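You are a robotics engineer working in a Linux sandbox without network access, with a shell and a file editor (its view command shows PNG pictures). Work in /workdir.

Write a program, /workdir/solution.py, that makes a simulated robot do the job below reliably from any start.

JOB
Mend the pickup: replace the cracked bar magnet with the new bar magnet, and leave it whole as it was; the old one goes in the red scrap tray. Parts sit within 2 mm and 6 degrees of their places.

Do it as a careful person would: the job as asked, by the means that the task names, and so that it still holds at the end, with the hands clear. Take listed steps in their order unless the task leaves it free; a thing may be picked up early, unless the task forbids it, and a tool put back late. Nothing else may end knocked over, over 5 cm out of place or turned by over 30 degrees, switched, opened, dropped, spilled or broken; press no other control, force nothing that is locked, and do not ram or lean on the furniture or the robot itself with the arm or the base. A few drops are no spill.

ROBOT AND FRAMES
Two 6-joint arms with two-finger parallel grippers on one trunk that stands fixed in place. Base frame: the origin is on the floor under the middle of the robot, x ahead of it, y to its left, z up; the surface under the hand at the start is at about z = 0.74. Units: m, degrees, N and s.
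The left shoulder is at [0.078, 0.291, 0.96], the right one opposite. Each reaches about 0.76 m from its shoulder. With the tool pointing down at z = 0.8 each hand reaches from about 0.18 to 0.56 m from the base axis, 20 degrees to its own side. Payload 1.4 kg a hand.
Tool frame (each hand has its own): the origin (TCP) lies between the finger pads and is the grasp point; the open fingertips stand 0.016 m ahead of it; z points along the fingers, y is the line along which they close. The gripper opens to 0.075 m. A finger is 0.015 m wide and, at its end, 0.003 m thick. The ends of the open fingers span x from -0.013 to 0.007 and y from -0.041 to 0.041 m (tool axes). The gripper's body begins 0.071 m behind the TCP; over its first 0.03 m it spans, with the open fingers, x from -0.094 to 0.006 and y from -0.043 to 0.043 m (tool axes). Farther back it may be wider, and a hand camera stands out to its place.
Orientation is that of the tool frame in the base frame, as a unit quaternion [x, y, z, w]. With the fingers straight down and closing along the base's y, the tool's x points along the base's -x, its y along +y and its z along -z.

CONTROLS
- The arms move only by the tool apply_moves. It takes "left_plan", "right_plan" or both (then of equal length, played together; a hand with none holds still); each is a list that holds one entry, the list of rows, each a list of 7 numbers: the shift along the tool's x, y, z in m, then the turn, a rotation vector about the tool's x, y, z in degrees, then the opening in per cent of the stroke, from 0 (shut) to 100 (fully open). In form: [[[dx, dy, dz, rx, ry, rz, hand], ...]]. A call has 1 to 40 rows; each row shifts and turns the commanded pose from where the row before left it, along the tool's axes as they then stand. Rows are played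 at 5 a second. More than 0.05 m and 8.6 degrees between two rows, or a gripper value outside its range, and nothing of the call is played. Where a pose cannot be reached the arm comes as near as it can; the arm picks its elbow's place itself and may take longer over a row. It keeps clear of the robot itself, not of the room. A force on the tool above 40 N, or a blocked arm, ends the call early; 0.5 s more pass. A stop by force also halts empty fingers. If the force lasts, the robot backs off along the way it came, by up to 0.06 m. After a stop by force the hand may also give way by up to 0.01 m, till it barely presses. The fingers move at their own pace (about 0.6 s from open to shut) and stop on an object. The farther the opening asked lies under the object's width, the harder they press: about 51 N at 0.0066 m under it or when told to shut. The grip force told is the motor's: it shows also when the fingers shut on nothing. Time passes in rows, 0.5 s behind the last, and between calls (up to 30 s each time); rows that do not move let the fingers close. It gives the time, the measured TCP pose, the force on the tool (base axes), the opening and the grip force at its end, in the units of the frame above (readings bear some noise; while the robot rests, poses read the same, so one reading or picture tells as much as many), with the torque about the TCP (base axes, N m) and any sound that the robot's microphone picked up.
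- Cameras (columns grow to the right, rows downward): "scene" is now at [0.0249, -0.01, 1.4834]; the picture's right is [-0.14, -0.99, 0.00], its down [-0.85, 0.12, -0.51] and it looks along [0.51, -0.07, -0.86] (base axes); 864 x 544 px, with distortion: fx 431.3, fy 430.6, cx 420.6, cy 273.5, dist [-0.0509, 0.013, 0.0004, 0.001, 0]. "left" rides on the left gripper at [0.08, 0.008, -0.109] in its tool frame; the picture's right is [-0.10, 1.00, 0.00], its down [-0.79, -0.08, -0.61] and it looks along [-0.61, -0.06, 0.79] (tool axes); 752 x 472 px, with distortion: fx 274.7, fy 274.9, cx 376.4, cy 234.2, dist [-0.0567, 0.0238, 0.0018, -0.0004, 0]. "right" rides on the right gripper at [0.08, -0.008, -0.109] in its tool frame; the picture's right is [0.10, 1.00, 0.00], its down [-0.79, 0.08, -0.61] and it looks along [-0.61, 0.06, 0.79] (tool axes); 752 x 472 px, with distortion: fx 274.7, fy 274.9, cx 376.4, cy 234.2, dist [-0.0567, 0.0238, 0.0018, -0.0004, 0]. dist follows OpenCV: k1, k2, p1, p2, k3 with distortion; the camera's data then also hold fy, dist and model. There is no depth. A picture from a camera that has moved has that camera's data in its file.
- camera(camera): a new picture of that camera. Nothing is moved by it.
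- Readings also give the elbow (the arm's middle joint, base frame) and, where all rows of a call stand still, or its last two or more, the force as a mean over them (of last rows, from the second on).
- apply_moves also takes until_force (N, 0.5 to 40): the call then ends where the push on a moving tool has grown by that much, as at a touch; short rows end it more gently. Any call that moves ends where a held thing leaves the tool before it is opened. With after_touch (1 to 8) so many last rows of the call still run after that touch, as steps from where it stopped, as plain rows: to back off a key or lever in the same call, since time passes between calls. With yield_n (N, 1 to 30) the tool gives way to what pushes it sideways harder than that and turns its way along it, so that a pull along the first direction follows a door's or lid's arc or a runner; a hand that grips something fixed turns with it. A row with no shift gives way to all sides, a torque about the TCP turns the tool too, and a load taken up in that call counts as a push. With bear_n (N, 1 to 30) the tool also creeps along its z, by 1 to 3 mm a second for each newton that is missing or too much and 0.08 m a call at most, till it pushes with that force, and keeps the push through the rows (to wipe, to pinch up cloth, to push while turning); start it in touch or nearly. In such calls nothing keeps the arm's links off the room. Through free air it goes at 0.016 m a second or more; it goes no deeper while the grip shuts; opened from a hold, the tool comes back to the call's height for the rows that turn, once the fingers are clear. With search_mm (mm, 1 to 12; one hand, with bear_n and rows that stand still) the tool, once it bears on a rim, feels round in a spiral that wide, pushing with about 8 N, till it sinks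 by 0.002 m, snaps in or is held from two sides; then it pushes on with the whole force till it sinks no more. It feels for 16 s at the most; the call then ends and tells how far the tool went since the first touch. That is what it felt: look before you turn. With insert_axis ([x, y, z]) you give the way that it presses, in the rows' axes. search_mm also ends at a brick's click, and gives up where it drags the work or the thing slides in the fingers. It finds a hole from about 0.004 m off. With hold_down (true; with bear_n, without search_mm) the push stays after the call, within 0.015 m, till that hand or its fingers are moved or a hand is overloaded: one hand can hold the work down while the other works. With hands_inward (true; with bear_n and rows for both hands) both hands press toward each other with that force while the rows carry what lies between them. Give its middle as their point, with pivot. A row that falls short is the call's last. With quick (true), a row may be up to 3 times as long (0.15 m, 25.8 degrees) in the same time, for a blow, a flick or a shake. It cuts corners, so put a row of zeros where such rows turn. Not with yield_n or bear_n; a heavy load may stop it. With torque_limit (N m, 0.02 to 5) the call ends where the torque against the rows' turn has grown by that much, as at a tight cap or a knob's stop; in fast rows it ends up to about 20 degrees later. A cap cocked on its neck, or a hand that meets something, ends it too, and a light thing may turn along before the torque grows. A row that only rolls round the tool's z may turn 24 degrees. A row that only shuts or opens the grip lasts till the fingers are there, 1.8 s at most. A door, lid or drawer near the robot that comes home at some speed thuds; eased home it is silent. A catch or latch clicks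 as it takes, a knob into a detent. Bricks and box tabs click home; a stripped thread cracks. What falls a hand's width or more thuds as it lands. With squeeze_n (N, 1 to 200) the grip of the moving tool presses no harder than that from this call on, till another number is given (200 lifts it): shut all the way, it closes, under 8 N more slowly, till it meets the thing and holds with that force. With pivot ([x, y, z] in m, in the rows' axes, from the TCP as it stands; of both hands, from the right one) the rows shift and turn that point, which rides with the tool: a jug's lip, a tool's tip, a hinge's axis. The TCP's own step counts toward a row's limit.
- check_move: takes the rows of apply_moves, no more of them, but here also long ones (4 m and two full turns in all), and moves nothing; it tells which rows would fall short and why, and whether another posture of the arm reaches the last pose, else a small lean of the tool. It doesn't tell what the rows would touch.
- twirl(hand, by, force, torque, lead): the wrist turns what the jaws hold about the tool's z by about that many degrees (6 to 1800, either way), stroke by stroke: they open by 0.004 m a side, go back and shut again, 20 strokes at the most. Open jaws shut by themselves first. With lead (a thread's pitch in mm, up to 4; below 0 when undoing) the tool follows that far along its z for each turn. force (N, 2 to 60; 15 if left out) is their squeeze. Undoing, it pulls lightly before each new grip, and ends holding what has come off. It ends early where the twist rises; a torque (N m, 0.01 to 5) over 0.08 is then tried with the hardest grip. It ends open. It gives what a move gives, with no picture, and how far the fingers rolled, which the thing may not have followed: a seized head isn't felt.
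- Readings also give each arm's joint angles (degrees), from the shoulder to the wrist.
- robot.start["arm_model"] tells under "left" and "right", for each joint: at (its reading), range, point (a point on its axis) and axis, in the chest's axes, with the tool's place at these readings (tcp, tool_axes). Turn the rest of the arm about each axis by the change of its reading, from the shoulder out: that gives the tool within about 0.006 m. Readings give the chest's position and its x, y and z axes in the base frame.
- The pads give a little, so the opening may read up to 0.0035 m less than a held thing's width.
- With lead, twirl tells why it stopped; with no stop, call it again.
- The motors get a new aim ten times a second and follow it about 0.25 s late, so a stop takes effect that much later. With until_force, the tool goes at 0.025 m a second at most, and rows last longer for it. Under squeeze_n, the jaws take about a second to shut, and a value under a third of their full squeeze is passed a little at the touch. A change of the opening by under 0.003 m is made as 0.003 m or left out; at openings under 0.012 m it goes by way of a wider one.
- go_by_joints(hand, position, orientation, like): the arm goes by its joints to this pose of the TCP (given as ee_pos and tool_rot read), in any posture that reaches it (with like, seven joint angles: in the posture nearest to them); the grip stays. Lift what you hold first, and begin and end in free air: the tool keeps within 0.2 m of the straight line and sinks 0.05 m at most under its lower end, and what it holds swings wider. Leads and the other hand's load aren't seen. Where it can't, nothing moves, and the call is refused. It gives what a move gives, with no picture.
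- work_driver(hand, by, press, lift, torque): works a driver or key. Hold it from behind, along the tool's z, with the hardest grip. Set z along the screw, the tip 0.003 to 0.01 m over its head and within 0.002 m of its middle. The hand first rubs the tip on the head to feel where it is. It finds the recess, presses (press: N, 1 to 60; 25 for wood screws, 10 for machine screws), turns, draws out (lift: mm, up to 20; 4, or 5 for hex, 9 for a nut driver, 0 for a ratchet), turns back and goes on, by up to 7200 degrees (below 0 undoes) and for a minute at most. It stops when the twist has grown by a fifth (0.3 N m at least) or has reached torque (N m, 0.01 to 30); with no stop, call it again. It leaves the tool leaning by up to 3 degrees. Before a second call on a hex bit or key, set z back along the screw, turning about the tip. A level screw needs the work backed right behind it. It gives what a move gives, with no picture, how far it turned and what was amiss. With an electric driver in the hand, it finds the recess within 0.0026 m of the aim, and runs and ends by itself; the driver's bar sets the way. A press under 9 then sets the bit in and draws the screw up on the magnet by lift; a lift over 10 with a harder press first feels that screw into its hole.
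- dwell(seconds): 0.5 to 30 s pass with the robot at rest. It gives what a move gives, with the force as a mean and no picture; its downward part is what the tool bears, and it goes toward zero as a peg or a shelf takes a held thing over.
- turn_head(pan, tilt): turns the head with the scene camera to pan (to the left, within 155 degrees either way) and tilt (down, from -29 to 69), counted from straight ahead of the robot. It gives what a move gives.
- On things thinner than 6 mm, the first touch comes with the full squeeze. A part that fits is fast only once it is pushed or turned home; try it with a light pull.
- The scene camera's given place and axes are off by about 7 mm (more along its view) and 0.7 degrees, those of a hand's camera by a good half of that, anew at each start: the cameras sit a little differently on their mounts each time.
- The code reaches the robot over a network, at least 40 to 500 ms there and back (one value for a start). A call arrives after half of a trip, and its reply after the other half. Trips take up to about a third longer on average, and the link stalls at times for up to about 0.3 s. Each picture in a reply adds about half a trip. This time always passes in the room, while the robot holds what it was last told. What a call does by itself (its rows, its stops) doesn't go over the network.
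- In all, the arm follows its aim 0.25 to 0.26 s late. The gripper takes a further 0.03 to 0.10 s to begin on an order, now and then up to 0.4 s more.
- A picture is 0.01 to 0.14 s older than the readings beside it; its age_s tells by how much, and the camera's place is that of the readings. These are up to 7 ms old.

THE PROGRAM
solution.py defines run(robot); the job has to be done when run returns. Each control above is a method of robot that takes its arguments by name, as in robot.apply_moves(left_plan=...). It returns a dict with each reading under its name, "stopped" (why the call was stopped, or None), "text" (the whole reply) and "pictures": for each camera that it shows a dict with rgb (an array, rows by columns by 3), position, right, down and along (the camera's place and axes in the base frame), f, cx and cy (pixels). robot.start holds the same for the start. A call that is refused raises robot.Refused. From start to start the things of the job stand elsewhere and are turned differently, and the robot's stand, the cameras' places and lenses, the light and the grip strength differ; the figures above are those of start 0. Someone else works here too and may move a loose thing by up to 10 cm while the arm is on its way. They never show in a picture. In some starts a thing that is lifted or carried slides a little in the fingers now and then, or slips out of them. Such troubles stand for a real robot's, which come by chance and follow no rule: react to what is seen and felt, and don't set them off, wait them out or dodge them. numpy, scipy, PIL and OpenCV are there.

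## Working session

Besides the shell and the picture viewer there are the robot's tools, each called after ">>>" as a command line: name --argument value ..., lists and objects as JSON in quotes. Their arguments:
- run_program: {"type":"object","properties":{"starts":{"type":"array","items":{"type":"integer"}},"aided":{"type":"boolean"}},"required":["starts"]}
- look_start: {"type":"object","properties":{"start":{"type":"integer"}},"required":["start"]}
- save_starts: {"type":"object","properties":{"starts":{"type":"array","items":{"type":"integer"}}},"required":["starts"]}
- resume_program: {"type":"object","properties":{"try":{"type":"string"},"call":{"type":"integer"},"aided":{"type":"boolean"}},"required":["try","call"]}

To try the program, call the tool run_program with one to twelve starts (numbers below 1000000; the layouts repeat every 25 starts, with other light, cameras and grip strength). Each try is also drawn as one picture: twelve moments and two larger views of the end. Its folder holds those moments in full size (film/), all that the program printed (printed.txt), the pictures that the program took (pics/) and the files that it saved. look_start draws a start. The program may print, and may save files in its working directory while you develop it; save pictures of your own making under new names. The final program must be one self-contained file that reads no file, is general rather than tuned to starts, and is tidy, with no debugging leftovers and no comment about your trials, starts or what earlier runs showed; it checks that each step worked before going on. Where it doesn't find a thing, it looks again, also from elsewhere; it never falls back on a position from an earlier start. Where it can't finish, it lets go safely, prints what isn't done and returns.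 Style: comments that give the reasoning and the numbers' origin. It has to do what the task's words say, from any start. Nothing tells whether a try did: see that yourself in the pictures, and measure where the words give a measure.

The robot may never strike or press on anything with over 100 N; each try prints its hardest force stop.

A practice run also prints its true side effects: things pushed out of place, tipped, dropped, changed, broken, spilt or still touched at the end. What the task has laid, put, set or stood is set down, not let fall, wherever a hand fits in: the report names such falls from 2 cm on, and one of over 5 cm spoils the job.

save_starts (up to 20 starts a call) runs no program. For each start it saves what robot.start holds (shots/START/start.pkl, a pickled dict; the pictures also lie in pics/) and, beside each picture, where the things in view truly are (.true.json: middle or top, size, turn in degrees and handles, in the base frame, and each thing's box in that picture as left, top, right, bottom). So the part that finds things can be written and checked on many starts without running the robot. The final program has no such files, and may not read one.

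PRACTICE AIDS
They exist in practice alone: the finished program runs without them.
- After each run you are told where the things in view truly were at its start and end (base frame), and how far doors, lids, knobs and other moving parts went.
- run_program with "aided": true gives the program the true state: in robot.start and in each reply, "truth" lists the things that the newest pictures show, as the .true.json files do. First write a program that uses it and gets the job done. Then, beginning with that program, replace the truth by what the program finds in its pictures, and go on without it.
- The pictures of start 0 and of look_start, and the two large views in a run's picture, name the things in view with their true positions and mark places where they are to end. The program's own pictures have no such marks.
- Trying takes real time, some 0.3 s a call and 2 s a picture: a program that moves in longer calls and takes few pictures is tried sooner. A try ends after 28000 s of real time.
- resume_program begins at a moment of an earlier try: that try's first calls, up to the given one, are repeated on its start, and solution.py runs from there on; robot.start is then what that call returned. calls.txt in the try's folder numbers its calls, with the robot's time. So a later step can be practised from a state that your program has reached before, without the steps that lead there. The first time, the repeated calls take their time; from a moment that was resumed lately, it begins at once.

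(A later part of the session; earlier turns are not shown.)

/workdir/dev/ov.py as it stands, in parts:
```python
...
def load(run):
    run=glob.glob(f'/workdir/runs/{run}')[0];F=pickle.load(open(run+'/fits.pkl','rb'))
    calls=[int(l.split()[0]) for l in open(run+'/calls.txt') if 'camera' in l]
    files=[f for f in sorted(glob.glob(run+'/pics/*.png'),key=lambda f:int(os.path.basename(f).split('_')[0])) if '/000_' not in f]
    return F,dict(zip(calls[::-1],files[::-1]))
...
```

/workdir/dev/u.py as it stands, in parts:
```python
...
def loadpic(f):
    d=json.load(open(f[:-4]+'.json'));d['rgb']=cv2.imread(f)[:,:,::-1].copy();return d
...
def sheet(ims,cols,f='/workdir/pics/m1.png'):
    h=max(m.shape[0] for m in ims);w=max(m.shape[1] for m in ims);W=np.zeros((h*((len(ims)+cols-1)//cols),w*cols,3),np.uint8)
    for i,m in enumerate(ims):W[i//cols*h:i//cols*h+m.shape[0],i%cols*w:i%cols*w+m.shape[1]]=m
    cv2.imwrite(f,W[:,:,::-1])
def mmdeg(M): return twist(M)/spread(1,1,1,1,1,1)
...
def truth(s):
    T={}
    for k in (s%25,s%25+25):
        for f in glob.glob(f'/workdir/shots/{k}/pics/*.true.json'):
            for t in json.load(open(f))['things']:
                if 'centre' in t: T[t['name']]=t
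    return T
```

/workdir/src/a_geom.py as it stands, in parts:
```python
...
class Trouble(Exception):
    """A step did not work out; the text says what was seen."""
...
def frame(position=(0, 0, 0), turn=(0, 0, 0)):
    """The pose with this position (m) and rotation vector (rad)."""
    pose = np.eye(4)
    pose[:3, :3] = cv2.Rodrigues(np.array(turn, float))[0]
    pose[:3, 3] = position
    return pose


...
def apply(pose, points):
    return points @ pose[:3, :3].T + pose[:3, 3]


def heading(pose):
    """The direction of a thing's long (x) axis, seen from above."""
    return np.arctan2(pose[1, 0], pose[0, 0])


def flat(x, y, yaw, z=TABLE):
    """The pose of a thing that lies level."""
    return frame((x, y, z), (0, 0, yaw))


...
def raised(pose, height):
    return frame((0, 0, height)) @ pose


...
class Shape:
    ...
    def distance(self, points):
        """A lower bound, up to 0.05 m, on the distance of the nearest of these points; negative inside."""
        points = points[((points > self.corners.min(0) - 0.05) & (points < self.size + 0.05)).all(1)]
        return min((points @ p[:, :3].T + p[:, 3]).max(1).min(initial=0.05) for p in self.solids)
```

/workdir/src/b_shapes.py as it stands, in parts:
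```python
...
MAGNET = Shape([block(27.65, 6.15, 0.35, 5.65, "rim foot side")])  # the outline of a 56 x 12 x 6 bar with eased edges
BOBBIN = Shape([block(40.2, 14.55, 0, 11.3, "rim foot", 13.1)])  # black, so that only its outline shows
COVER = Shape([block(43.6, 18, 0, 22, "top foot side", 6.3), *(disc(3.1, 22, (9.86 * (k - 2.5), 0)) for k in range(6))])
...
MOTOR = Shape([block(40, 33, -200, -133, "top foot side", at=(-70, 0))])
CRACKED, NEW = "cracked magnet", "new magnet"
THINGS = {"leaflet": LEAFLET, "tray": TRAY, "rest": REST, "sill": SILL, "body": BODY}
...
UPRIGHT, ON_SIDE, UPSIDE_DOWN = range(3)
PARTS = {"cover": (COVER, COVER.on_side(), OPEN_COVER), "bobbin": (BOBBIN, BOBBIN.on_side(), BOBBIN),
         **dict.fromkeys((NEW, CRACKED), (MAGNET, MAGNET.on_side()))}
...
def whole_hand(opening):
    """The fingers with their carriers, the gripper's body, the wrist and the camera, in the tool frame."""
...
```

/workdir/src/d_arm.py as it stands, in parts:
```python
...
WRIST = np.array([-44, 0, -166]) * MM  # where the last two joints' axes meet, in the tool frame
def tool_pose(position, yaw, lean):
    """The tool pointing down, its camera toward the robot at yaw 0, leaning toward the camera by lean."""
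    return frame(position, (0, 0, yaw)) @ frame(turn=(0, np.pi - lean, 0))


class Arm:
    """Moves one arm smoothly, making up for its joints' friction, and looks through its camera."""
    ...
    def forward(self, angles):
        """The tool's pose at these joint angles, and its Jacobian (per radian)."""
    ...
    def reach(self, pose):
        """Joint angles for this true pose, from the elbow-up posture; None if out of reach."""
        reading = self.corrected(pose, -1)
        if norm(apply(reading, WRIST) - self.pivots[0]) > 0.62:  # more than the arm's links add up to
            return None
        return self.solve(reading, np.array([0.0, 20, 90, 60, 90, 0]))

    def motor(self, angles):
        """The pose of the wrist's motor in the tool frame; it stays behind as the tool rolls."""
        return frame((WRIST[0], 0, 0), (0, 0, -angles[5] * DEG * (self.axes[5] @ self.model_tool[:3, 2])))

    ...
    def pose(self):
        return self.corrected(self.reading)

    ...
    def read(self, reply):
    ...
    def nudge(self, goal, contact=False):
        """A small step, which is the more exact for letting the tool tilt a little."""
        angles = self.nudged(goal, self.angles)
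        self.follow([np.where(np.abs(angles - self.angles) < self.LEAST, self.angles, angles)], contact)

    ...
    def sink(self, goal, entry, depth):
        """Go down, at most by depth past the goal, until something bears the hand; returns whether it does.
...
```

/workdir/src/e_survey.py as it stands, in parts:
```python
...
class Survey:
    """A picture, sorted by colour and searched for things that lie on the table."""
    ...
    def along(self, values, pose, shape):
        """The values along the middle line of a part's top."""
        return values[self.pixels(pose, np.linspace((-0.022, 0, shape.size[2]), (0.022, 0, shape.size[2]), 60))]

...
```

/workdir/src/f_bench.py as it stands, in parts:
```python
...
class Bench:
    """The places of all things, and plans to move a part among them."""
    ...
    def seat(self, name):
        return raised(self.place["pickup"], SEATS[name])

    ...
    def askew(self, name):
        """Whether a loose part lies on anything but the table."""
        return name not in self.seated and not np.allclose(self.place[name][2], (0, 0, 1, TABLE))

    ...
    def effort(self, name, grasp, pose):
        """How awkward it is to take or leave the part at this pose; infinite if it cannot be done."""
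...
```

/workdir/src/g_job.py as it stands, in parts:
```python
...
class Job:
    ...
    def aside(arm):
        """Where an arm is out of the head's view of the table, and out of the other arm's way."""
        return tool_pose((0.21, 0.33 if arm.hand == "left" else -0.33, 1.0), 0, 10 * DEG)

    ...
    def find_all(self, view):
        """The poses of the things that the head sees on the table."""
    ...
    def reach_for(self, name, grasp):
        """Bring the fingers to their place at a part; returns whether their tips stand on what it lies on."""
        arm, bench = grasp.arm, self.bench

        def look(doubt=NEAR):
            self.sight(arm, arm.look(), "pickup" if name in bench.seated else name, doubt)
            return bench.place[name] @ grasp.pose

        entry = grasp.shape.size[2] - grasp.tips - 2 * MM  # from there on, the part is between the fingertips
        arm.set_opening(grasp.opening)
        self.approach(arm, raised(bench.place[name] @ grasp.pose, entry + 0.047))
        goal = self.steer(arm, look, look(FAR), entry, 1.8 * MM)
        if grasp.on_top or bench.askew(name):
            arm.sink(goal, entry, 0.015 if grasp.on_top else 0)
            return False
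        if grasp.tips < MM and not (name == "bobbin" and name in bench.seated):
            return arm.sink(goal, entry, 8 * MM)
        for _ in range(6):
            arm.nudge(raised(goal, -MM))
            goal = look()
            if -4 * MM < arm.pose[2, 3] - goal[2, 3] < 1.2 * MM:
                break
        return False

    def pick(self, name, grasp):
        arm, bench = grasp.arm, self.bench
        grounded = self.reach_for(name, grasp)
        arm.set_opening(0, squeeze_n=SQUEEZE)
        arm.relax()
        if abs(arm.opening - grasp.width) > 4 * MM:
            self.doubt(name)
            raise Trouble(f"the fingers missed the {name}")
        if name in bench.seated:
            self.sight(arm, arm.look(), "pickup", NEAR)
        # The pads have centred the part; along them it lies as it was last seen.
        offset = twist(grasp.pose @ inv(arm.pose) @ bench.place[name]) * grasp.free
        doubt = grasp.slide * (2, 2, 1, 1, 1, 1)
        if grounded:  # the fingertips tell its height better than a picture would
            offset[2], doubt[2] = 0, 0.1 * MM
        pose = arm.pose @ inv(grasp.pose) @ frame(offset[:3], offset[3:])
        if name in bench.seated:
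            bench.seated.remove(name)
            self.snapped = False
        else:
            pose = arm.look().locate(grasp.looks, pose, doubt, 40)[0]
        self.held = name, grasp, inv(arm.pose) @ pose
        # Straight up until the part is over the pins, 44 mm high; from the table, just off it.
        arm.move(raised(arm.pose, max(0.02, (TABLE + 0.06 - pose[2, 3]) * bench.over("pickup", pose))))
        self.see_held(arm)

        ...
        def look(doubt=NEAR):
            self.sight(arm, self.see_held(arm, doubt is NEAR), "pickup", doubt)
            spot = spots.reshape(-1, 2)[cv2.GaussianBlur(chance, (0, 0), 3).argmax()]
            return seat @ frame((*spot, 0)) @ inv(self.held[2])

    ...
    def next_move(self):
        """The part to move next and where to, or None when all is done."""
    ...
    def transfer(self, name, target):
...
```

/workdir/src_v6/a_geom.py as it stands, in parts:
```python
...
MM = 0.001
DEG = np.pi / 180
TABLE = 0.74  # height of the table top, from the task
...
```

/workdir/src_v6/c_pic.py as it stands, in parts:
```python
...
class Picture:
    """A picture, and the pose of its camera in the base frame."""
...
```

View /workdir/pics/m1.png

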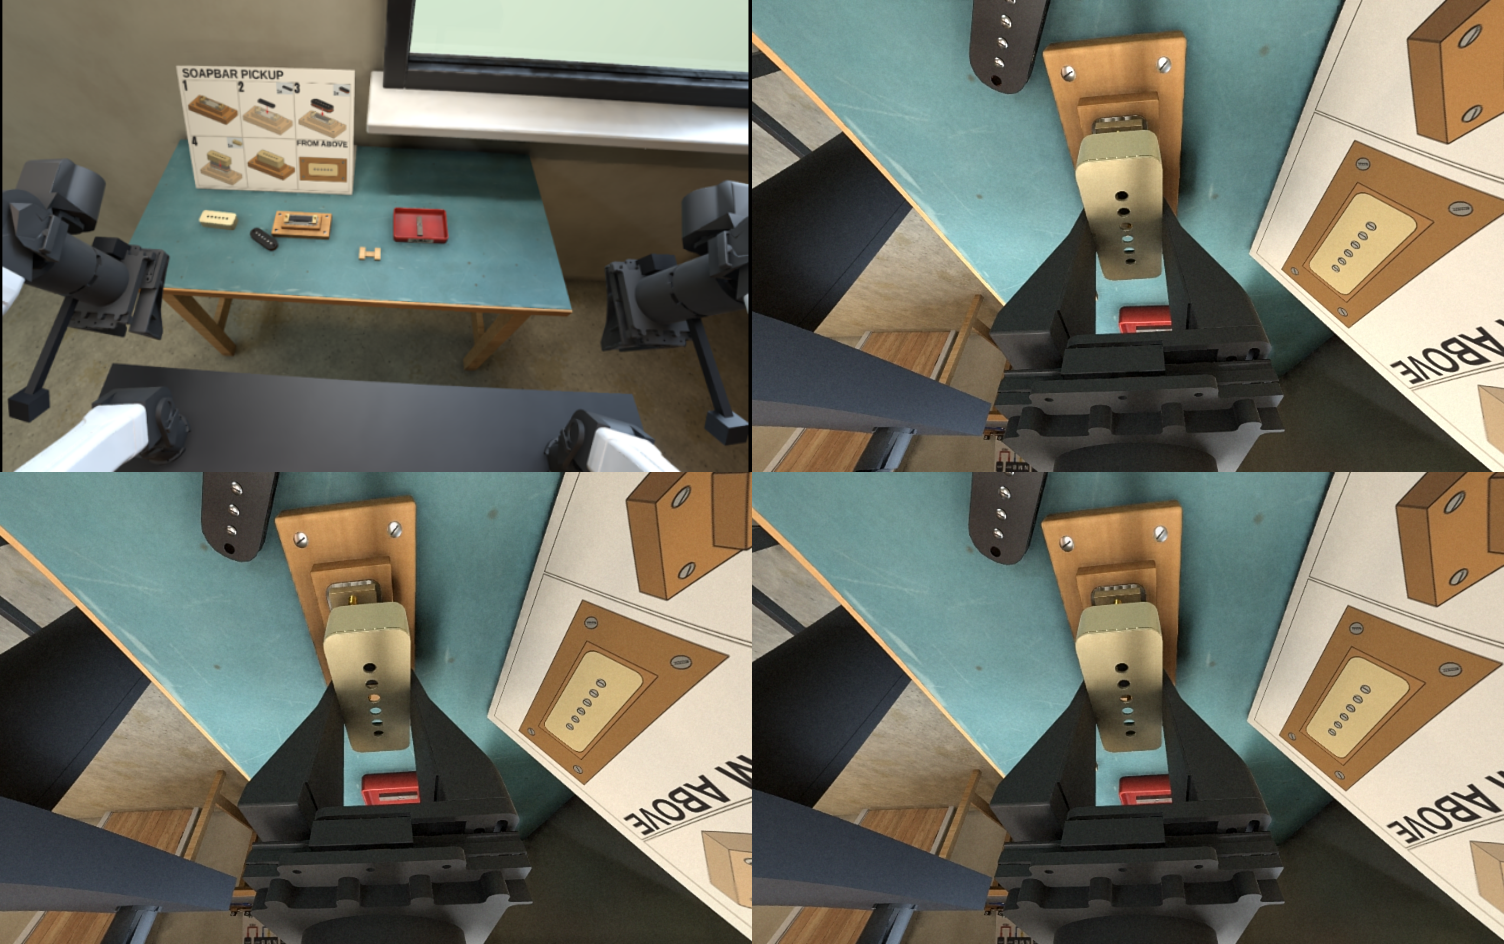

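```bash
cd /workdir; python3 - <<'EOF'
exec(open('/workdir/dev/u.py').read())
import glob
R='runs/049_start55/'
fs=[f for f in sorted(glob.glob(R+'pics/*left.png')) if 432<int(f.split('/')[-1][:3])<484];print([f[-12:-9] for f in fs])
ims=[cv2.imread(f)[:,:,::-1] for f in [fs[3],fs[5],fs[9],fs[11]]]
sheet([cv2.resize(m,(752,472)) for m in ims],2)
EOF
```

```text
['435', '437', '439', '441', '443', '446', '448', '452', '454', '456', '458', '460', '462', '464', '471', '480']
```

View /workdir/pics/m1.png

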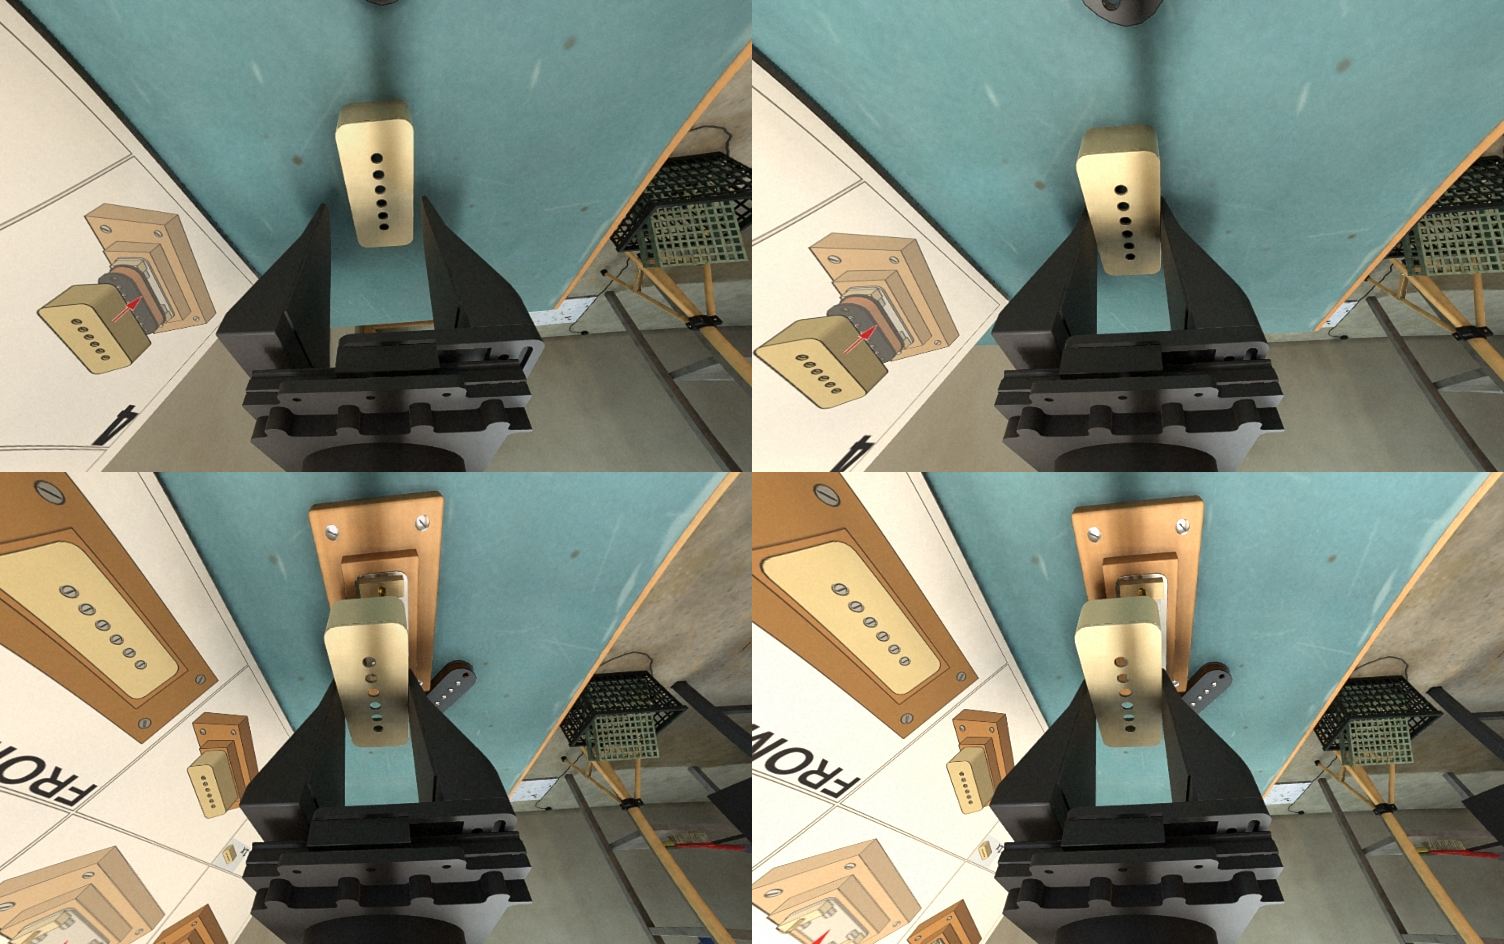

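```bash
cd /workdir; python3 - <<'EOF'
exec(open('/workdir/dev/u.py').read())
import glob
R='runs/049_start55/'
fs=[f for f in sorted(glob.glob(R+'pics/*left.png')) if 404<int(f.split('/')[-1][:3])<432];print([f[-12:-9] for f in fs])
ims=[cv2.imread(f)[:,:,::-1] for f in [fs[3],fs[4],fs[6],fs[9]]]
sheet([cv2.resize(m[:330,150:600],None,fx=1.3,fy=1.3) for m in ims],2)
EOF
```

```text
['407', '409', '411', '413', '415', '417', '419', '421', '423', '426']
```

View /workdir/pics/m1.png

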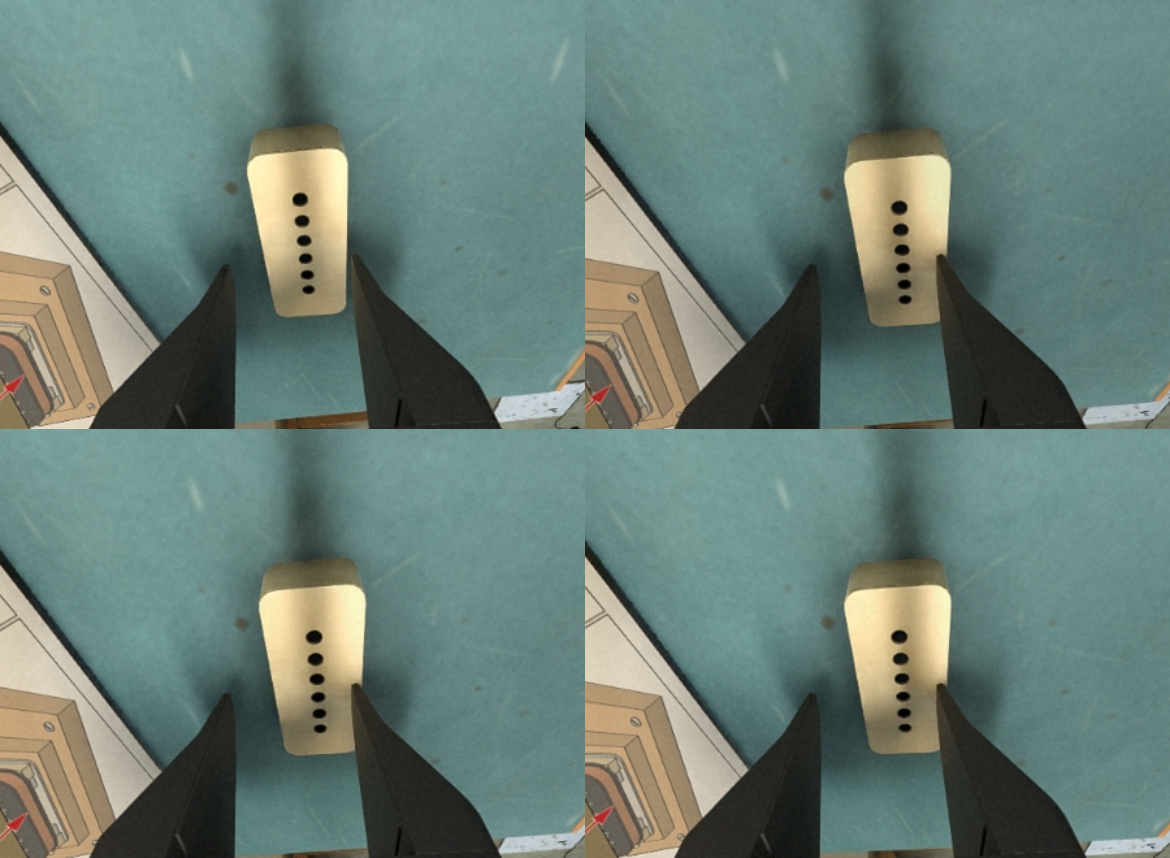

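```bash
cd /workdir; python3 - <<'EOF'
p='src/g_job.py';s=open(p).read()
a=s.index("        if grasp.on_top or bench.askew(name):\n");b=s.index("    def pick(")
s=s[:a]+'''        if grasp.on_top or (grasp.tips < MM and not (name == "bobbin" and name in bench.seated)):
            return arm.sink(goal, entry, 0.012) and not bench.askew(name)
        blocked = arm.sink(goal, entry, -3 * MM)
        for _ in range(4):
            goal = look()
            if blocked or arm.pose[2, 3] - goal[2, 3] < 1.2 * MM:
                break
            arm.nudge(raised(goal, -MM))
        if arm.pose[2, 3] - goal[2, 3] > 6 * MM:
            raise Trouble(f"the fingers do not get down the sides of the {name}")
        return False

'''+s[b:]
open(p,'w').write(s)
EOF
cat > dev/st.py <<'EOF'
exec(open('/workdir/dev/u.py').read())
import zlib
def state(run,call):
    D=pickle.loads(zlib.decompress(pickle.load(open(f'/workdir/runs/{run}/states.pkl','rb'))[call]));arms=[]
    for d in D['arms']:A=Arm.__new__(Arm);A.__dict__.update(d);arms.append(A)
    B=Bench(arms);B.__dict__.update(D['bench']);B.room=B.room.astype(np.float32);return arms,B
EOF
python3 - <<'EOF'
exec(open('/workdir/dev/st.py').read())
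for r in glob.glob('runs/04[0-9]*/log.txt'):
    for l in open(r):
        if 'meet the robot' in l: print(r,l[:150].strip())
arms,B=state('049_start55',430);A=arms[0]
print(A.angles,mmdeg(A.reading),mmdeg(A.error))
P=A.reading
for n,pt in (('cam',(83,0,-110)),('wrist',WRIST*1000),('tcp',(0,0,0))):print(n,1000*apply(P,np.array(pt)*MM))
print(A.reach(Job.aside(A)))
EOF
```

```text
runs/049_start55/log.txt 381   787     left hand out of reach, approached as far as the arm can: row 27 (row 27: the arm would meet the robot's body; short by 0.005 m and 1.0
runs/049_start55/log.txt 430   897     left hand out of reach, approached as far as the arm can: row 27 (row 27: the arm would meet the robot's body; short by 0.003 m and 1.0
runs/045_start49/log.txt 106   249     right hand out of reach, approached as far as the arm can: row 34 (row 34: the arm would meet the robot's body; short by 0.004 m and 0.0
[ -1.98 -30.03 134.47  64.89  89.76   3.10] [201.60 301.90 941.40  -7.48 169.16  -0.51] [ 13.47  15.18  -1.80   0.14   1.47   1.86]
cam [ 99.98 294.35 1034.17]
wrist [213.92 305.41 1112.65]
tcp [201.60 301.90 941.40]
[ -5.74 -30.23 120.72  78.16  88.38  -7.44]
```

```bash
cd /workdir; sed -i 's/tool_pose((0.21, 0.33 if arm.hand == "left" else -0.33, 1.0), 0, 10 \* DEG)/tool_pose((0.235, 0.35 if arm.hand == "left" else -0.35, 1.0), 0, 10 * DEG)/' src/g_job.py
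cat > dev/sim.py <<'EOF'
# kinematic stand-in for the robot
exec(open('/workdir/dev/u.py').read())
class Rb: pass
r=Rb();r.start=pickle.load(open('/workdir/shots/0/start.pkl','rb'))
arms=[Arm(r,'left'),Arm(r,'right')];B=Bench(arms)
N={'pickup cover':'pickup','pickup leaflet':'leaflet','red scrap tray':'tray','magnet rest':'rest','new bar magnet':NEW}
J=Job.__new__(Job);J.bench=B;J.arms=arms;low=[1,1,1]
H=whole_hand(.03).points[::4]
def follow(a,way,contact=False):
    for q in list(way)[::2]+[way[-1]]:
        P=a.forward(q)[0];pts=apply(P,np.r_[H,apply(a.motor(q),MOTOR.points[::4])])
        for k,n in enumerate(('sill','leaflet')):
            if n in B.place:low[k]=min(low[k],THINGS[n].distance(apply(inv(B.place[n]),pts)))
        low[2]=min(low[2],apply(P,H[H[:,2]<-.02])[:,2].min()-TABLE)
    a.angles=np.array(way[-1]);a.reading=a.forward(a.angles)[0]
Arm.follow=follow;Arm.sink=lambda a,g,e,d:a.nudge(g) or True;Arm.relax=lambda a:0
def so(a,o,**k):a.opening=o or (J.g.width if k else 0)
Arm.set_opening=so
class P:
    in_front=[]
    def locate(s,sh,e,*a):return e,1
Arm.look=lambda a:P();Job.sight=lambda J,a,p,n,d:J.sighted.add((a.hand,n));Job.see_held=lambda *a:0
def ph(J,a):J.snapped=True;return True
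Job.press_home=ph;Job.seen_in_seat=lambda *a:1;Survey.__init__=lambda *a:None
out=['']
_pl=Bench.plan
def plan(B,*st):
    p=_pl(B,*st)
    if p is None:out[0]+='|%s NOPLAN'%st[0][:3];return
    g,G=p;n=st[0];J.g=g
    out[0]+='|%s>%s %s%d%s%s %.0f+%.0f'%(n[:3],st[1][:2],g.arm.hand[0],round(g.lean/DEG),'E'*g.by_ends,'O'*bool(g.offset),B.effort(n,g,B.place[n]),B.effort(n,g,G));return g,G
Bench.plan=plan
def setup(s):
    T=truth(s);B.seated=[CRACKED,'bobbin','cover'];B.place={N[n]:flat(*t['centre'][:2],t['yaw']*DEG) for n,t in T.items() if n in N}
    if 'leaflet' in B.place:B.place['leaflet']=B.place['leaflet']@frame((0,-.0765,0))
    B.place['sill']=B.place['pickup'];B.place['body']=np.eye(4);J.held=None;J.sighted=set();J.unsure={};J.snapped=False;B.way=dict.fromkeys(PARTS,UPRIGHT)
    for n in B.seated:B.place[n]=B.seat(n)
    c=Survey.CELLS;q=apply(inv(B.place['pickup']),np.c_[c,0*c[:,0]])
    B.room=np.minimum(np.minimum(q[:,1]+.19,.3-q[:,1]),.5-np.abs(q[:,0]-.1)).reshape(Survey.SIZE).clip(0);B.room[-25:]=0;B.room[:25]=0;B.room[:,:25]=0;B.room[:,-25:]=0
    out[0]=''
    for a in arms:a.opening=.075;a.follow([a.reach(J.aside(a))])
def step(st):
    low[:]=1,1,1
    try:J.transfer(*st)
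    except Trouble as e:out[0]+=' TROUBLE %s'%e;return False
    out[0]+=''.join(' %s%.0f'%(c,1000*v) for c,v in zip('SLT',low) if v<(.02 if c!='T' else .012));return True
EOF
cat > dev/p2.py <<'EOF'
exec(open('/workdir/dev/sim.py').read())
for s in map(int,sys.argv[1:]) if sys.argv[1:] else range(25):
    setup(s);t0=time.time()
    for k in range(12):
        st=J.next_move()
        if not st or not step(st):break
    print(s,out[0],'%.0fs'%(time.time()-t0),flush=True)
EOF
export OMP_NUM_THREADS=1; (python3 dev/p2.py $(seq 0 12) > /tmp/a.txt 2>&1 &  python3 dev/p2.py $(seq 13 24) > /tmp/b.txt 2>&1; wait); cat /tmp/a.txt /tmp/b.txt
```

```text
0 |cov>ta l10 1+1|bob>ta l10 1+1|cra>tr l10 1+1|cra>tr r30 3+4|new>pi l10 1+1|bob>pi l10 1+1|cov>pi l10 1+1 15s
1 |cov>ta l10 1+1|bob>ta l10 1+1|cra>tr l10 1+1|cra>tr r30 3+4|new>pi l15 4+1 S15|bob>pi l10 1+1|cov>pi l10 1+1 18s
2 |cov>ta l20 3+2|bob>ta l20 3+2|cra>tr l20 2+2|cra>tr r30 3+4|new>pi l20 2+2|bob>pi l20 2+3|cov>pi l20 2+3 14s
3 |cov>ta l20 3+2|bob>ta l20 3+2|cra>tr l20 2+2|cra>tr r30 3+4|new>pi l20 2+2|bob>pi l20 2+3|cov>pi l20 2+3 15s
4 |cov>ta l10 1+1|bob>ta l10 1+1|cra>tr l10 1+1|cra>tr r30 3+4|new>pi l10 1+1|bob>pi l10 1+1|cov>pi l10 1+1 16s
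5 |cov>ta l10 1+1|bob>ta l10 1+1|cra>tr l10 1+1|cra>tr r30 3+4|new>pi l10 1+1|bob>pi l10 1+1|cov>pi l10 1+1 15s
6 |cov>ta l10 1+1|bob>ta l10 1+1|cra>tr l10 1+1|cra>tr r30 3+4|new>pi l10 1+1|bob>pi l10 1+1|cov>pi l10 1+1 19s
7 |cov>ta l10 1+1|bob>ta l10 1+1|cra>tr l10 1+1|cra>tr r30 3+4|new>pi l25 5+2|bob>pi l10 1+1|cov>pi l10 1+1 15s
8 |cov>ta l10 1+1|bob>ta l10 1+1|cra>tr l10 1+1|cra>tr r30 3+4|new>pi l10 4+1|bob>pi l10 1+1|cov>pi l10 1+1 15s
9 |cov>ta l10 1+1|bob>ta l10 1+1|cra>tr l10 1+1|cra>tr r30 3+4|new>pi r30 5+3 S15|new>pi l10 1+1|bob>pi l10 1+1|cov>pi l10 1+1 24s
10 |cov>ta l20 3+2|bob>ta l20 3+2|cra>tr l20 2+2|cra>tr r30 3+4|new>pi l20 2+2|bob>pi l20 2+3|cov>pi l20 2+3 15s
11 |cov>ta l10 1+1|bob>ta l10 1+1|cra>tr l10 1+1|cra>tr r30 3+4|new>pi l10 1+1|bob>pi l10 1+1|cov>pi l10 1+1 20s
12 |cov>ta l10 1+1|bob>ta l10 1+1|cra>tr l10 1+1|cra>tr r30 3+4|new>pi l25 4+2|bob>pi l10 1+1|cov>pi l10 1+1 16s
13 |cov>ta l10 1+1|bob>ta l10 1+1|cra>tr l10 1+1|cra>tr r30 3+4|new>pi l10 1+1|bob>pi l10 1+1|cov>pi l10 1+1 16s
14 |cov>ta l10 1+1|bob>ta l10 1+1|cra>tr l10 1+1|cra>tr r30 3+4|new>pi l10 1+1|bob>pi l10 1+1|cov>pi l10 1+1 18s
15 |cov>ta l20 3+2|bob>ta l20 3+2|cra>tr l20 2+2|cra>tr r30 3+4|new>pi l20 2+2|bob>pi l20 2+3|cov>pi l20 2+3 14s
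16 |cov>ta l10 1+1|bob>ta l10 1+1|cra>tr l10 1+1|cra>tr r30 3+4|new>pi l10 1+1|bob>pi l10 1+1|cov>pi l10 1+1 19s
17 |cov>ta l10 1+1|bob>ta l10 1+1|cra>tr l10 1+1|cra>tr r30 3+4|new>pi r35E 15+8 S8|new>pi l10 1+1|bob>pi l10 1+1|cov>pi l10 1+1 24s
18 |cov>ta l10 1+1|bob>ta l10 1+1|cra>tr l10 1+1|cra>tr r30 3+4|new>pi r20 4+2 S16|new>pi l10 1+1|bob>pi l10 1+1|cov>pi l10 1+1 24s
19 |cov>ta l15 2+1|bob>ta l15 2+1|cra>tr r30 3+4|new>pi l15 1+2|bob>pi l15 1+2|cov>pi l15 1+2 6s
20 |cov>ta l10 1+1|bob>ta l10 1+1|cra>tr l10 1+1|cra>tr r30 3+4|new>pi l10 1+1|bob>pi l10 1+1|cov>pi l10 1+1 15s
21 |cov>ta l30 3+3|bob>ta l30 3+3|cra>tr l30 3+3|cra>tr r10 1+2|new>pi l30 3+3|bob>pi l30 3+3|cov>pi l30 3+3 15s
22 |cov>ta l30 3+3|bob>ta l30 3+3|cra>tr l30 3+3|cra>tr r10 1+2|new>pi r25E 8+6|new>pi l30 3+3|bob>pi l30 3+3|cov>pi l30 3+3 23s
23 |cov>ta l30 3+3|bob>ta l30 3+3|cra>tr l30 3+3|cra>tr r10 1+1|new>pi l30 4+3|bob>pi l30 3+3|cov>pi l30 3+3 16s
24 |cov>ta l10 1+1|bob>ta l10 1+1|cra>tr l10 1+1|cra>tr r40 6+10|new>pi l10 1+1|bob>pi l10 1+1|cov>pi l10 1+1 21s
```

```bash
cd /workdir; cat > dev/d8.py <<'EOF'
exec(open('/workdir/dev/u.py').read())
class Rb: pass
r=Rb();r.start=pickle.load(open('/workdir/shots/0/start.pkl','rb'))
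arms=[Arm(r,'left'),Arm(r,'right')]
N={'pickup':'pickup cover','leaflet':'pickup leaflet','tray':'red scrap tray','rest':'magnet rest',NEW:'new bar magnet'}
fs=[sorted(glob.glob(d+'/pics/*scene.png'))[1] for p in sys.argv[2:] for d in sorted(glob.glob(f'runs/{p}_*'))]
for f in fs[int(sys.argv[1])::2]:
    s=int(f.split('start')[1].split('/')[0]);T=truth(s);t0=time.time()
    J=Job.__new__(Job);J.bench=Bench(arms);J.unsure={};p=Picture(loadpic(f))
    for a in arms:
        P=tool_pose((0.21, 0.33 if a.hand == "left" else -0.33, 1.0), 0, 10 * DEG);p.in_front+=[(whole_hand(.1),P,0),(MOTOR,P@a.motor(a.reach(P)),0)]
    lo=p.locate;Q=[]
    def spy(sh,*a):
        r=lo(sh,*a);Q.append((sh,r[1]));return r
    p.locate=spy;V=Survey(p);F=J.find_all(V);o=''
    for n,M in F.items():
        if N.get(n) not in T:o+=' |%s FALSE'%n;continue
        if n=='leaflet':M=M@frame((0,.0765,0))
        t=T[N[n]];o+=' |%s %d %d %.0f'%(n[:3],*(1000*(M[:2,3]-t['centre'][:2])),(heading(M)/DEG-t['yaw']+90)%180-90)
    print(s,o,'MISS'*(len(F)<5),'cov %.2f bob %.2f'%tuple(max([q for sh,q in Q if sh is x],default=0) for x in (COVER,BOBBIN)),'mag',[round(q,2) for sh,q in Q if sh is MAGNET],'tint %.2f'%np.median(V.along(V.tint,F[NEW],MAGNET)) if NEW in F else '','%.0fs'%(time.time()-t0),flush=True)
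EOF
ls -d runs/04[3-9]* | cut -d_ -f1 | uniq -c; export OMP_NUM_THREADS=1; (python3 dev/d8.py 0 044 045 046 049 > /tmp/a.txt 2>&1 &  python3 dev/d8.py 1 044 045 046 049 > /tmp/b.txt 2>&1; wait); cat /tmp/a.txt /tmp/b.txt
```

```text
     12 runs/043
     12 runs/044
      1 runs/045
      1 runs/046
      1 runs/047
     12 runs/048
     12 runs/049
Traceback (most recent call last):
  File "/workdir/dev/d8.py", line 6, in <module>
    fs=[sorted(glob.glob(d+'/pics/*scene.png'))[1] for p in sys.argv[2:] for d in sorted(glob.glob(f'runs/{p}_*'))]
        ~~~~~~~~~~~~~~~~~~~~~~~~~~~~~~~~~~~~~~~^^^
IndexError: list index out of range
Traceback (most recent call last):
  File "/workdir/dev/d8.py", line 6, in <module>
    fs=[sorted(glob.glob(d+'/pics/*scene.png'))[1] for p in sys.argv[2:] for d in sorted(glob.glob(f'runs/{p}_*'))]
        ~~~~~~~~~~~~~~~~~~~~~~~~~~~~~~~~~~~~~~~^^^
IndexError: list index out of range
```

```bash
cd /workdir; export OMP_NUM_THREADS=1; (python3 dev/d8.py 0 043 044 049 > /tmp/a.txt 2>&1 &  python3 dev/d8.py 1 043 044 049 > /tmp/b.txt 2>&1; wait); cat /tmp/a.txt /tmp/b.txt
```

```text
0  |pic 9 14 0 |lea 8 -48 -0 |tra 10 11 -0 |res 9 12 0 |new 7 13 -0  cov 0.28 bob 0.49 mag [0.92, 0.13, 0.02, 0.13, 0.02, 0.13] tint 0.32 10s
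17  |pic -9 6 0 |lea -8 8 0 |tra -9 5 0 |res -10 5 -0 |new -10 5 0  cov 0.25 bob 0.20 mag [0.94, 0.25, 0.05, 0.25, 0.05, 0.27] tint 0.27 9s
21  |pic -5 0 0 |lea 0 2 0 |tra -3 1 -0 |res -4 0 -1 |new -5 0 -0  cov 0.27 bob 0.19 mag [0.96, 0.08, 0.12, 0.08, 0.12, 0.32] tint 0.31 9s
24  |pic -7 4 1 |lea -1 6 0 |tra -7 6 1 |res -7 6 -0 |new -6 4 0  cov 0.18 bob 0.41 mag [0.97, 0.4, 0.42, 0.4, 0.42, 0.42] tint 0.31 9s
4  |pic -7 14 0 |lea -8 16 1 |tra -8 13 0 |res -8 13 -0 |new -9 13 -0  cov 0.29 bob 0.22 mag [0.95, 0.2, 0.25, 0.2, 0.25, 0.19] tint 0.34 9s
6  |pic -8 -5 0 |lea -3 -1 0 |tra -7 -2 1 |res -7 -4 -0 |new -7 -6 1  cov 0.26 bob 0.18 mag [0.95, 0.0, 0.19, 0.0, 0.19, 0.15] tint 0.36 9s
27  |pic -8 0 -0 |leaflet FALSE |tra -10 4 -0 MISS cov 0.00 bob 0.22 mag [0.1, 0.13, 0.19, 0.1, 0.13, 0.19]  6s
33  |pic 0 8 -0 |lea 0 9 -0 |tra 1 5 -0 |res 0 7 0 |new 1 9 0  cov 0.26 bob 0.38 mag [0.96, 0.12, 0.01, 0.12, 0.01, 0.2] tint 0.33 6s
36  |pic -3 -12 0 |tra -2 -13 1 |new -4 -12 -0 MISS cov 0.63 bob 0.24 mag [0.74, 0.93, 0.18, 0.74, 0.18, 0.45] tint 0.31 6s
38  |pic 4 3 1 |lea 0 4 1 |tra 8 0 1 |res 5 0 -0 |new 3 1 1  cov 0.26 bob 0.50 mag [0.13, 0.97, 0.29, 0.13, 0.29, 0.12] tint 0.29 6s
40  |pic -6 7 -0 |leaflet FALSE |tra -7 3 0 |res -8 5 -0 |new -8 6 0  cov 0.30 bob 0.39 mag [0.23, 0.91, 0.24, 0.23, 0.24, 0.29] tint 0.33 6s
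43  |pic -7 3 -0 |lea 0 6 0 |tra -9 4 -0 |res -9 4 -1 |new -8 3 -0  cov 0.29 bob 0.39 mag [0.97, 0.0, 0.4, 0.0, 0.4, 0.06] tint 0.34 6s
50  |pic 3 2 -0 |lea 6 3 -0 |tra 1 2 -0 |res 1 2 -1 |new 2 2 -1  cov 0.26 bob 0.15 mag [0.96, 0.23, 0.66, 0.23, 0.66, 0.05] tint 0.28 6s
52  |pic 7 7 -1 |leaflet FALSE |tra 4 3 -0 |res 4 5 0 |new 5 9 -0  cov 0.30 bob 0.58 mag [0.93, 0.03, 0.29, 0.03, 0.29, 0.26] tint 0.29 6s
54  |pic 4 3 -0 |lea -4 -143 0 |tra 3 -2 1 |res 2 0 -0 |new 2 3 -1  cov 0.57 bob 0.30 mag [0.89, 0.09, 0.19, 0.09, 0.19, 0.21] tint 0.34 6s
56  |pic 1 17 0 |tra 3 19 1 |res 238 357 -28 |new 1 15 1 MISS cov 0.67 bob 0.39 mag [0.51, 0.65, 0.96, 0.51, 0.65, 0.48] tint 0.32 6s
58  |pic 11 -5 -1 |lea 15 -5 -1 |tra 9 -5 -1 |res 9 -4 -1 |new 12 -5 -0  cov 0.22 bob 0.40 mag [0.32, 0.42, 0.97, 0.32, 0.42, 0.38] tint 0.29 6s
60  |pic -4 4 0 |lea 1 6 0 |tra -4 5 0 |res -3 5 -0 |new -3 4 0  cov 0.29 bob 0.19 mag [0.94, 0.18, 0.26, 0.18, 0.26, 0.24] tint 0.34 6s
1  |pic 14 11 1 |tra 16 5 0 |res 13 5 1 |new 13 7 1 MISS cov 0.62 bob 0.33 mag [0.44, 0.91, 0.05, 0.44, 0.05, 0.41] tint 0.29 9s
19  |pic 0 8 -0 |tra 0 7 0 |res 224 453 -24 |new 0 7 0 MISS cov 0.53 bob 0.36 mag [0.92, 0.0, 0.0, 0.0, 0.0, 0.09] tint 0.28 9s
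22  |pic -5 -13 -0 |tra -4 -11 -0 |new -6 -12 0 MISS cov 0.55 bob 0.27 mag [0.98, 0.45, 0.71, 0.45, 0.71, 0.37] tint 0.28 9s
3  |pic 6 -2 -0 |lea 7 -2 0 |tra 5 -4 -0 |res 4 -3 -0 |new 4 -2 -0  cov 0.27 bob 0.31 mag [0.95, 0.13, 0.0, 0.13, 0.0, 0.21] tint 0.31 9s
5  |pic -2 -7 -1 |lea 9 -6 -1 |tra -7 -4 -1 |res -4 -5 -0 |new -2 -4 -0  cov 0.27 bob 0.26 mag [0.98, 0.17, 0.18, 0.17, 0.18, 0.02] tint 0.29 9s
9  |pic 4 -6 0 |tra 6 -8 1 |new 4 -7 0 MISS cov 0.65 bob 0.43 mag [0.58, 0.95, 0.66, 0.58, 0.66, 0.67] tint 0.33 10s
32  |pic 7 6 0 |tra 8 5 0 |new 7 5 0 |cracked magnet FALSE MISS cov 0.50 bob 0.57 mag [0.93, 0.43, 0.41, 0.43, 0.41, 0.85] tint 0.27 7s
35  |pic -1 -3 0 |lea 3 0 0 |tra -1 -1 0 |res -1 -2 1 |new -1 -3 1  cov 0.28 bob 0.37 mag [0.22, 0.11, 0.94, 0.22, 0.11, 0.23] tint 0.29 6s
37  |lea -3 8 1 |tra -3 6 1 |cover FALSE |new -3 4 1 MISS cov 0.76 bob 0.43 mag [0.96, 0.25, 0.44, 0.25, 0.44, 0.14] tint 0.35 6s
39  |pic -12 6 -0 |tra -12 9 1 |new -11 6 0 MISS cov 0.54 bob 0.16 mag [0.61, 0.97, 0.66, 0.61, 0.66, 0.57] tint 0.33 6s
42  |pic 4 2 0 |lea 0 4 0 |tra 7 -3 0 |res 4 0 1 |new 7 0 1  cov 0.27 bob 0.30 mag [0.86, 0.11, 0.09, 0.11, 0.09, 0.52] tint 0.31 6s
49  |pic -10 -1 -0 |lea -5 0 -1 |tra -14 -2 -0 |res -13 -1 -1 |new -10 -1 -0  cov 0.23 bob 0.42 mag [0.46, 0.95, 0.43, 0.46, 0.43, 0.45] tint 0.27 6s
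51  |pic -3 -6 -0 |tra -4 -7 -0 |res -4 -6 -0 MISS cov 0.63 bob 0.25 mag [0.17, 0.55, 0.16, 0.17, 0.55, 0.16]  6s
53  |pic 7 -4 0 |lea 9 -4 -0 |tra 7 -6 0 |res 6 -5 -0 |new 5 -4 -1  cov 0.26 bob 0.30 mag [0.94, 0.18, 0.14, 0.18, 0.14, 0.0] tint 0.33 6s
55  |pic 12 12 -0 |lea 10 11 0 |tra 10 8 -0 |res 9 9 -0 |new 9 9 0  cov 0.29 bob 0.30 mag [0.22, 0.91, 0.22, 0.22, 0.22, 0.29] tint 0.23 6s
57  |pic 7 3 0 |lea 12 6 0 |tra 8 4 0 |res 7 4 0 |new 7 4 0  cov 0.24 bob 0.38 mag [0.97, 0.45, 0.15, 0.45, 0.15, 0.64] tint 0.36 6s
59  |pic -11 17 -0 |tra -13 16 -0 |new -13 16 -0 MISS cov 0.63 bob 0.18 mag [0.95, 0.17, 0.19, 0.17, 0.19, 0.36] tint 0.32 6s
74  |pic 0 -4 0 |lea 4 -1 -0 |tra 0 -3 0 |res -1 -2 0 |new 0 -3 0  cov 0.20 bob 0.34 mag [0.95, 0.22, 0.25, 0.22, 0.25, 0.49] tint 0.32 6s
```

```bash
cd /workdir; cat src_v6/e_survey.py
```

```text
# ---------------------------------------------------------------- the table, seen from the head

class Survey:
    """A head-camera picture, sorted by colour and searched for things that lie on the table."""

    CELL = 2 * MM
    ORIGIN = np.array([0.05, -0.6])  # the map covers all that the arms can reach
    SIZE = (450, 650)

    def __init__(self, picture):
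        self.picture = picture
        red, green, blue = cv2.split(cv2.GaussianBlur(picture.rgb, (0, 0), 0.7) + 4)
        warmth, light = np.log(2 * red / (green + blue)), red + green + blue
        # The teal table top fills most of the space before the robot; other colours are taken against it.
        ahead = picture.project(np.eye(4), np.mgrid[0.35:0.6:0.01, -0.25:0.25:0.01, TABLE:1].reshape(3, -1).T)
        ahead = tuple(np.clip(ahead, 0, picture.size - 1).astype(int).T[::-1])
        warmth = warmth - np.percentile(warmth[ahead], 30)
        light = light / np.median(light[ahead][warmth[ahead] < 0.1])
        self.bare = (warmth < 0.15) & (light > 0.3) & (light < 1.7)  # grey lies at 0.3 and wood at 0.8
        top = cv2.convexHull(cv2.findNonZero(self.largest(self.bare).astype(np.uint8)))
        self.top = cv2.fillConvexPoly(np.zeros(light.shape, np.uint8), top, 1) > 0
        self.other = self.top & ~self.bare
        self.red = self.other & (warmth > 0.55) & (green < 1.3 * blue)
        self.pale = self.other & ~self.red & (light > 0.9)
        self.dark = self.other & (light < 0.9)
        self.dull = self.other & ~self.red
        self.unclaimed = np.ones(light.shape, bool)

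    @staticmethod
    def largest(mask):
        mask = cv2.morphologyEx(mask.astype(np.uint8), cv2.MORPH_OPEN, np.ones((5, 5)))
        _, labels, stats, _ = cv2.connectedComponentsWithStats(mask, connectivity=4)
        return labels == 1 + stats[1:, cv2.CC_STAT_AREA].argmax()

    def from_above(self, mask, height=0.0):
        """A mask of the picture as a map (rows along x, columns along y) at a height over the table."""
        cells = np.indices(self.SIZE).reshape(2, -1).T * self.CELL + self.ORIGIN
        pixels = self.picture.project(np.eye(4), np.c_[cells, np.full(len(cells), TABLE + height)])
        return cv2.remap(mask.astype(np.float32), pixels.reshape(*self.SIZE, 2).astype(np.float32), None,
                         cv2.INTER_LINEAR)

    def patches(self, mask, half_x, half_y, height, count):
        """The poses at which an oblong of this size is best filled by the mask, with bare table round it."""
        filled, bare = self.from_above(mask & self.unclaimed, height), self.from_above(self.bare, height)
        reach = int((np.hypot(half_x, half_y) + 0.02) / self.CELL)
        x, y = np.mgrid[-reach:reach + 1, -reach:reach + 1] * self.CELL
        best, yaws = np.zeros(self.SIZE), np.zeros(self.SIZE)
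        for yaw in np.arange(-180, 0, 6) * DEG:
            out = np.maximum(np.abs(x * np.cos(yaw) + y * np.sin(yaw)) - half_x,
                             np.abs(y * np.cos(yaw) - x * np.sin(yaw)) - half_y)
            inside, around = out < 0, (out > 0.004) & (out < 0.014)
            score = (cv2.filter2D(filled, -1, inside / inside.sum())
                     * (0.2 + 0.8 * cv2.filter2D(bare, -1, around / around.sum())))
            yaws[score > best] = yaw
            best = np.maximum(best, score)
        found = []
        while len(found) < count and best.max() > 0.25:
            cell = np.unravel_index(best.argmax(), self.SIZE)
            found.append((flat(*(self.ORIGIN + np.multiply(cell, self.CELL)), yaws[cell]), best.max()))
            cv2.circle(best, (int(cell[1]), int(cell[0])), int(half_x / self.CELL), 0, -1)
        return found

    def find(self, shape, mask, least=0.55):
        """The pose of the thing of this shape and colour, or None; its pixels then count as taken."""
        half_x, half_y, height = shape.size
        doubt = spread(8, 6, 0.5, 0.2, 0.2, 4)
        if shape is LEAFLET:  # only the strip along its front foot lies near the table
            half_y, height, doubt = 0.02, 0, spread(12, 12, 5, 0.4, 0.4, 2)
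        best, best_merit = None, 0
        for pose, fill in self.patches(mask, half_x, half_y, min(height, 0.03) / 2, 3):
            if pose[:2, 1] @ pose[:2, 3] < 0:  # y is to point away from the robot
                pose = pose @ frame(turn=(0, 0, np.pi))
            pose, match = self.picture.locate(shape, pose, doubt, 30)
            if match > least and match * fill > best_merit:
                best, best_merit = flat(*pose[:2, 3], heading(pose)), match * fill
        if best is not None:
            self.claim(shape, best)
        return best

    def claim(self, shape, pose):
        outline = cv2.convexHull(self.picture.project(pose, shape.corners).round().astype(np.int32))
        taken = cv2.fillConvexPoly(np.zeros(self.bare.shape, np.uint8), outline, 1)
        self.unclaimed &= cv2.dilate(taken, np.ones((3, 3))) == 0
```

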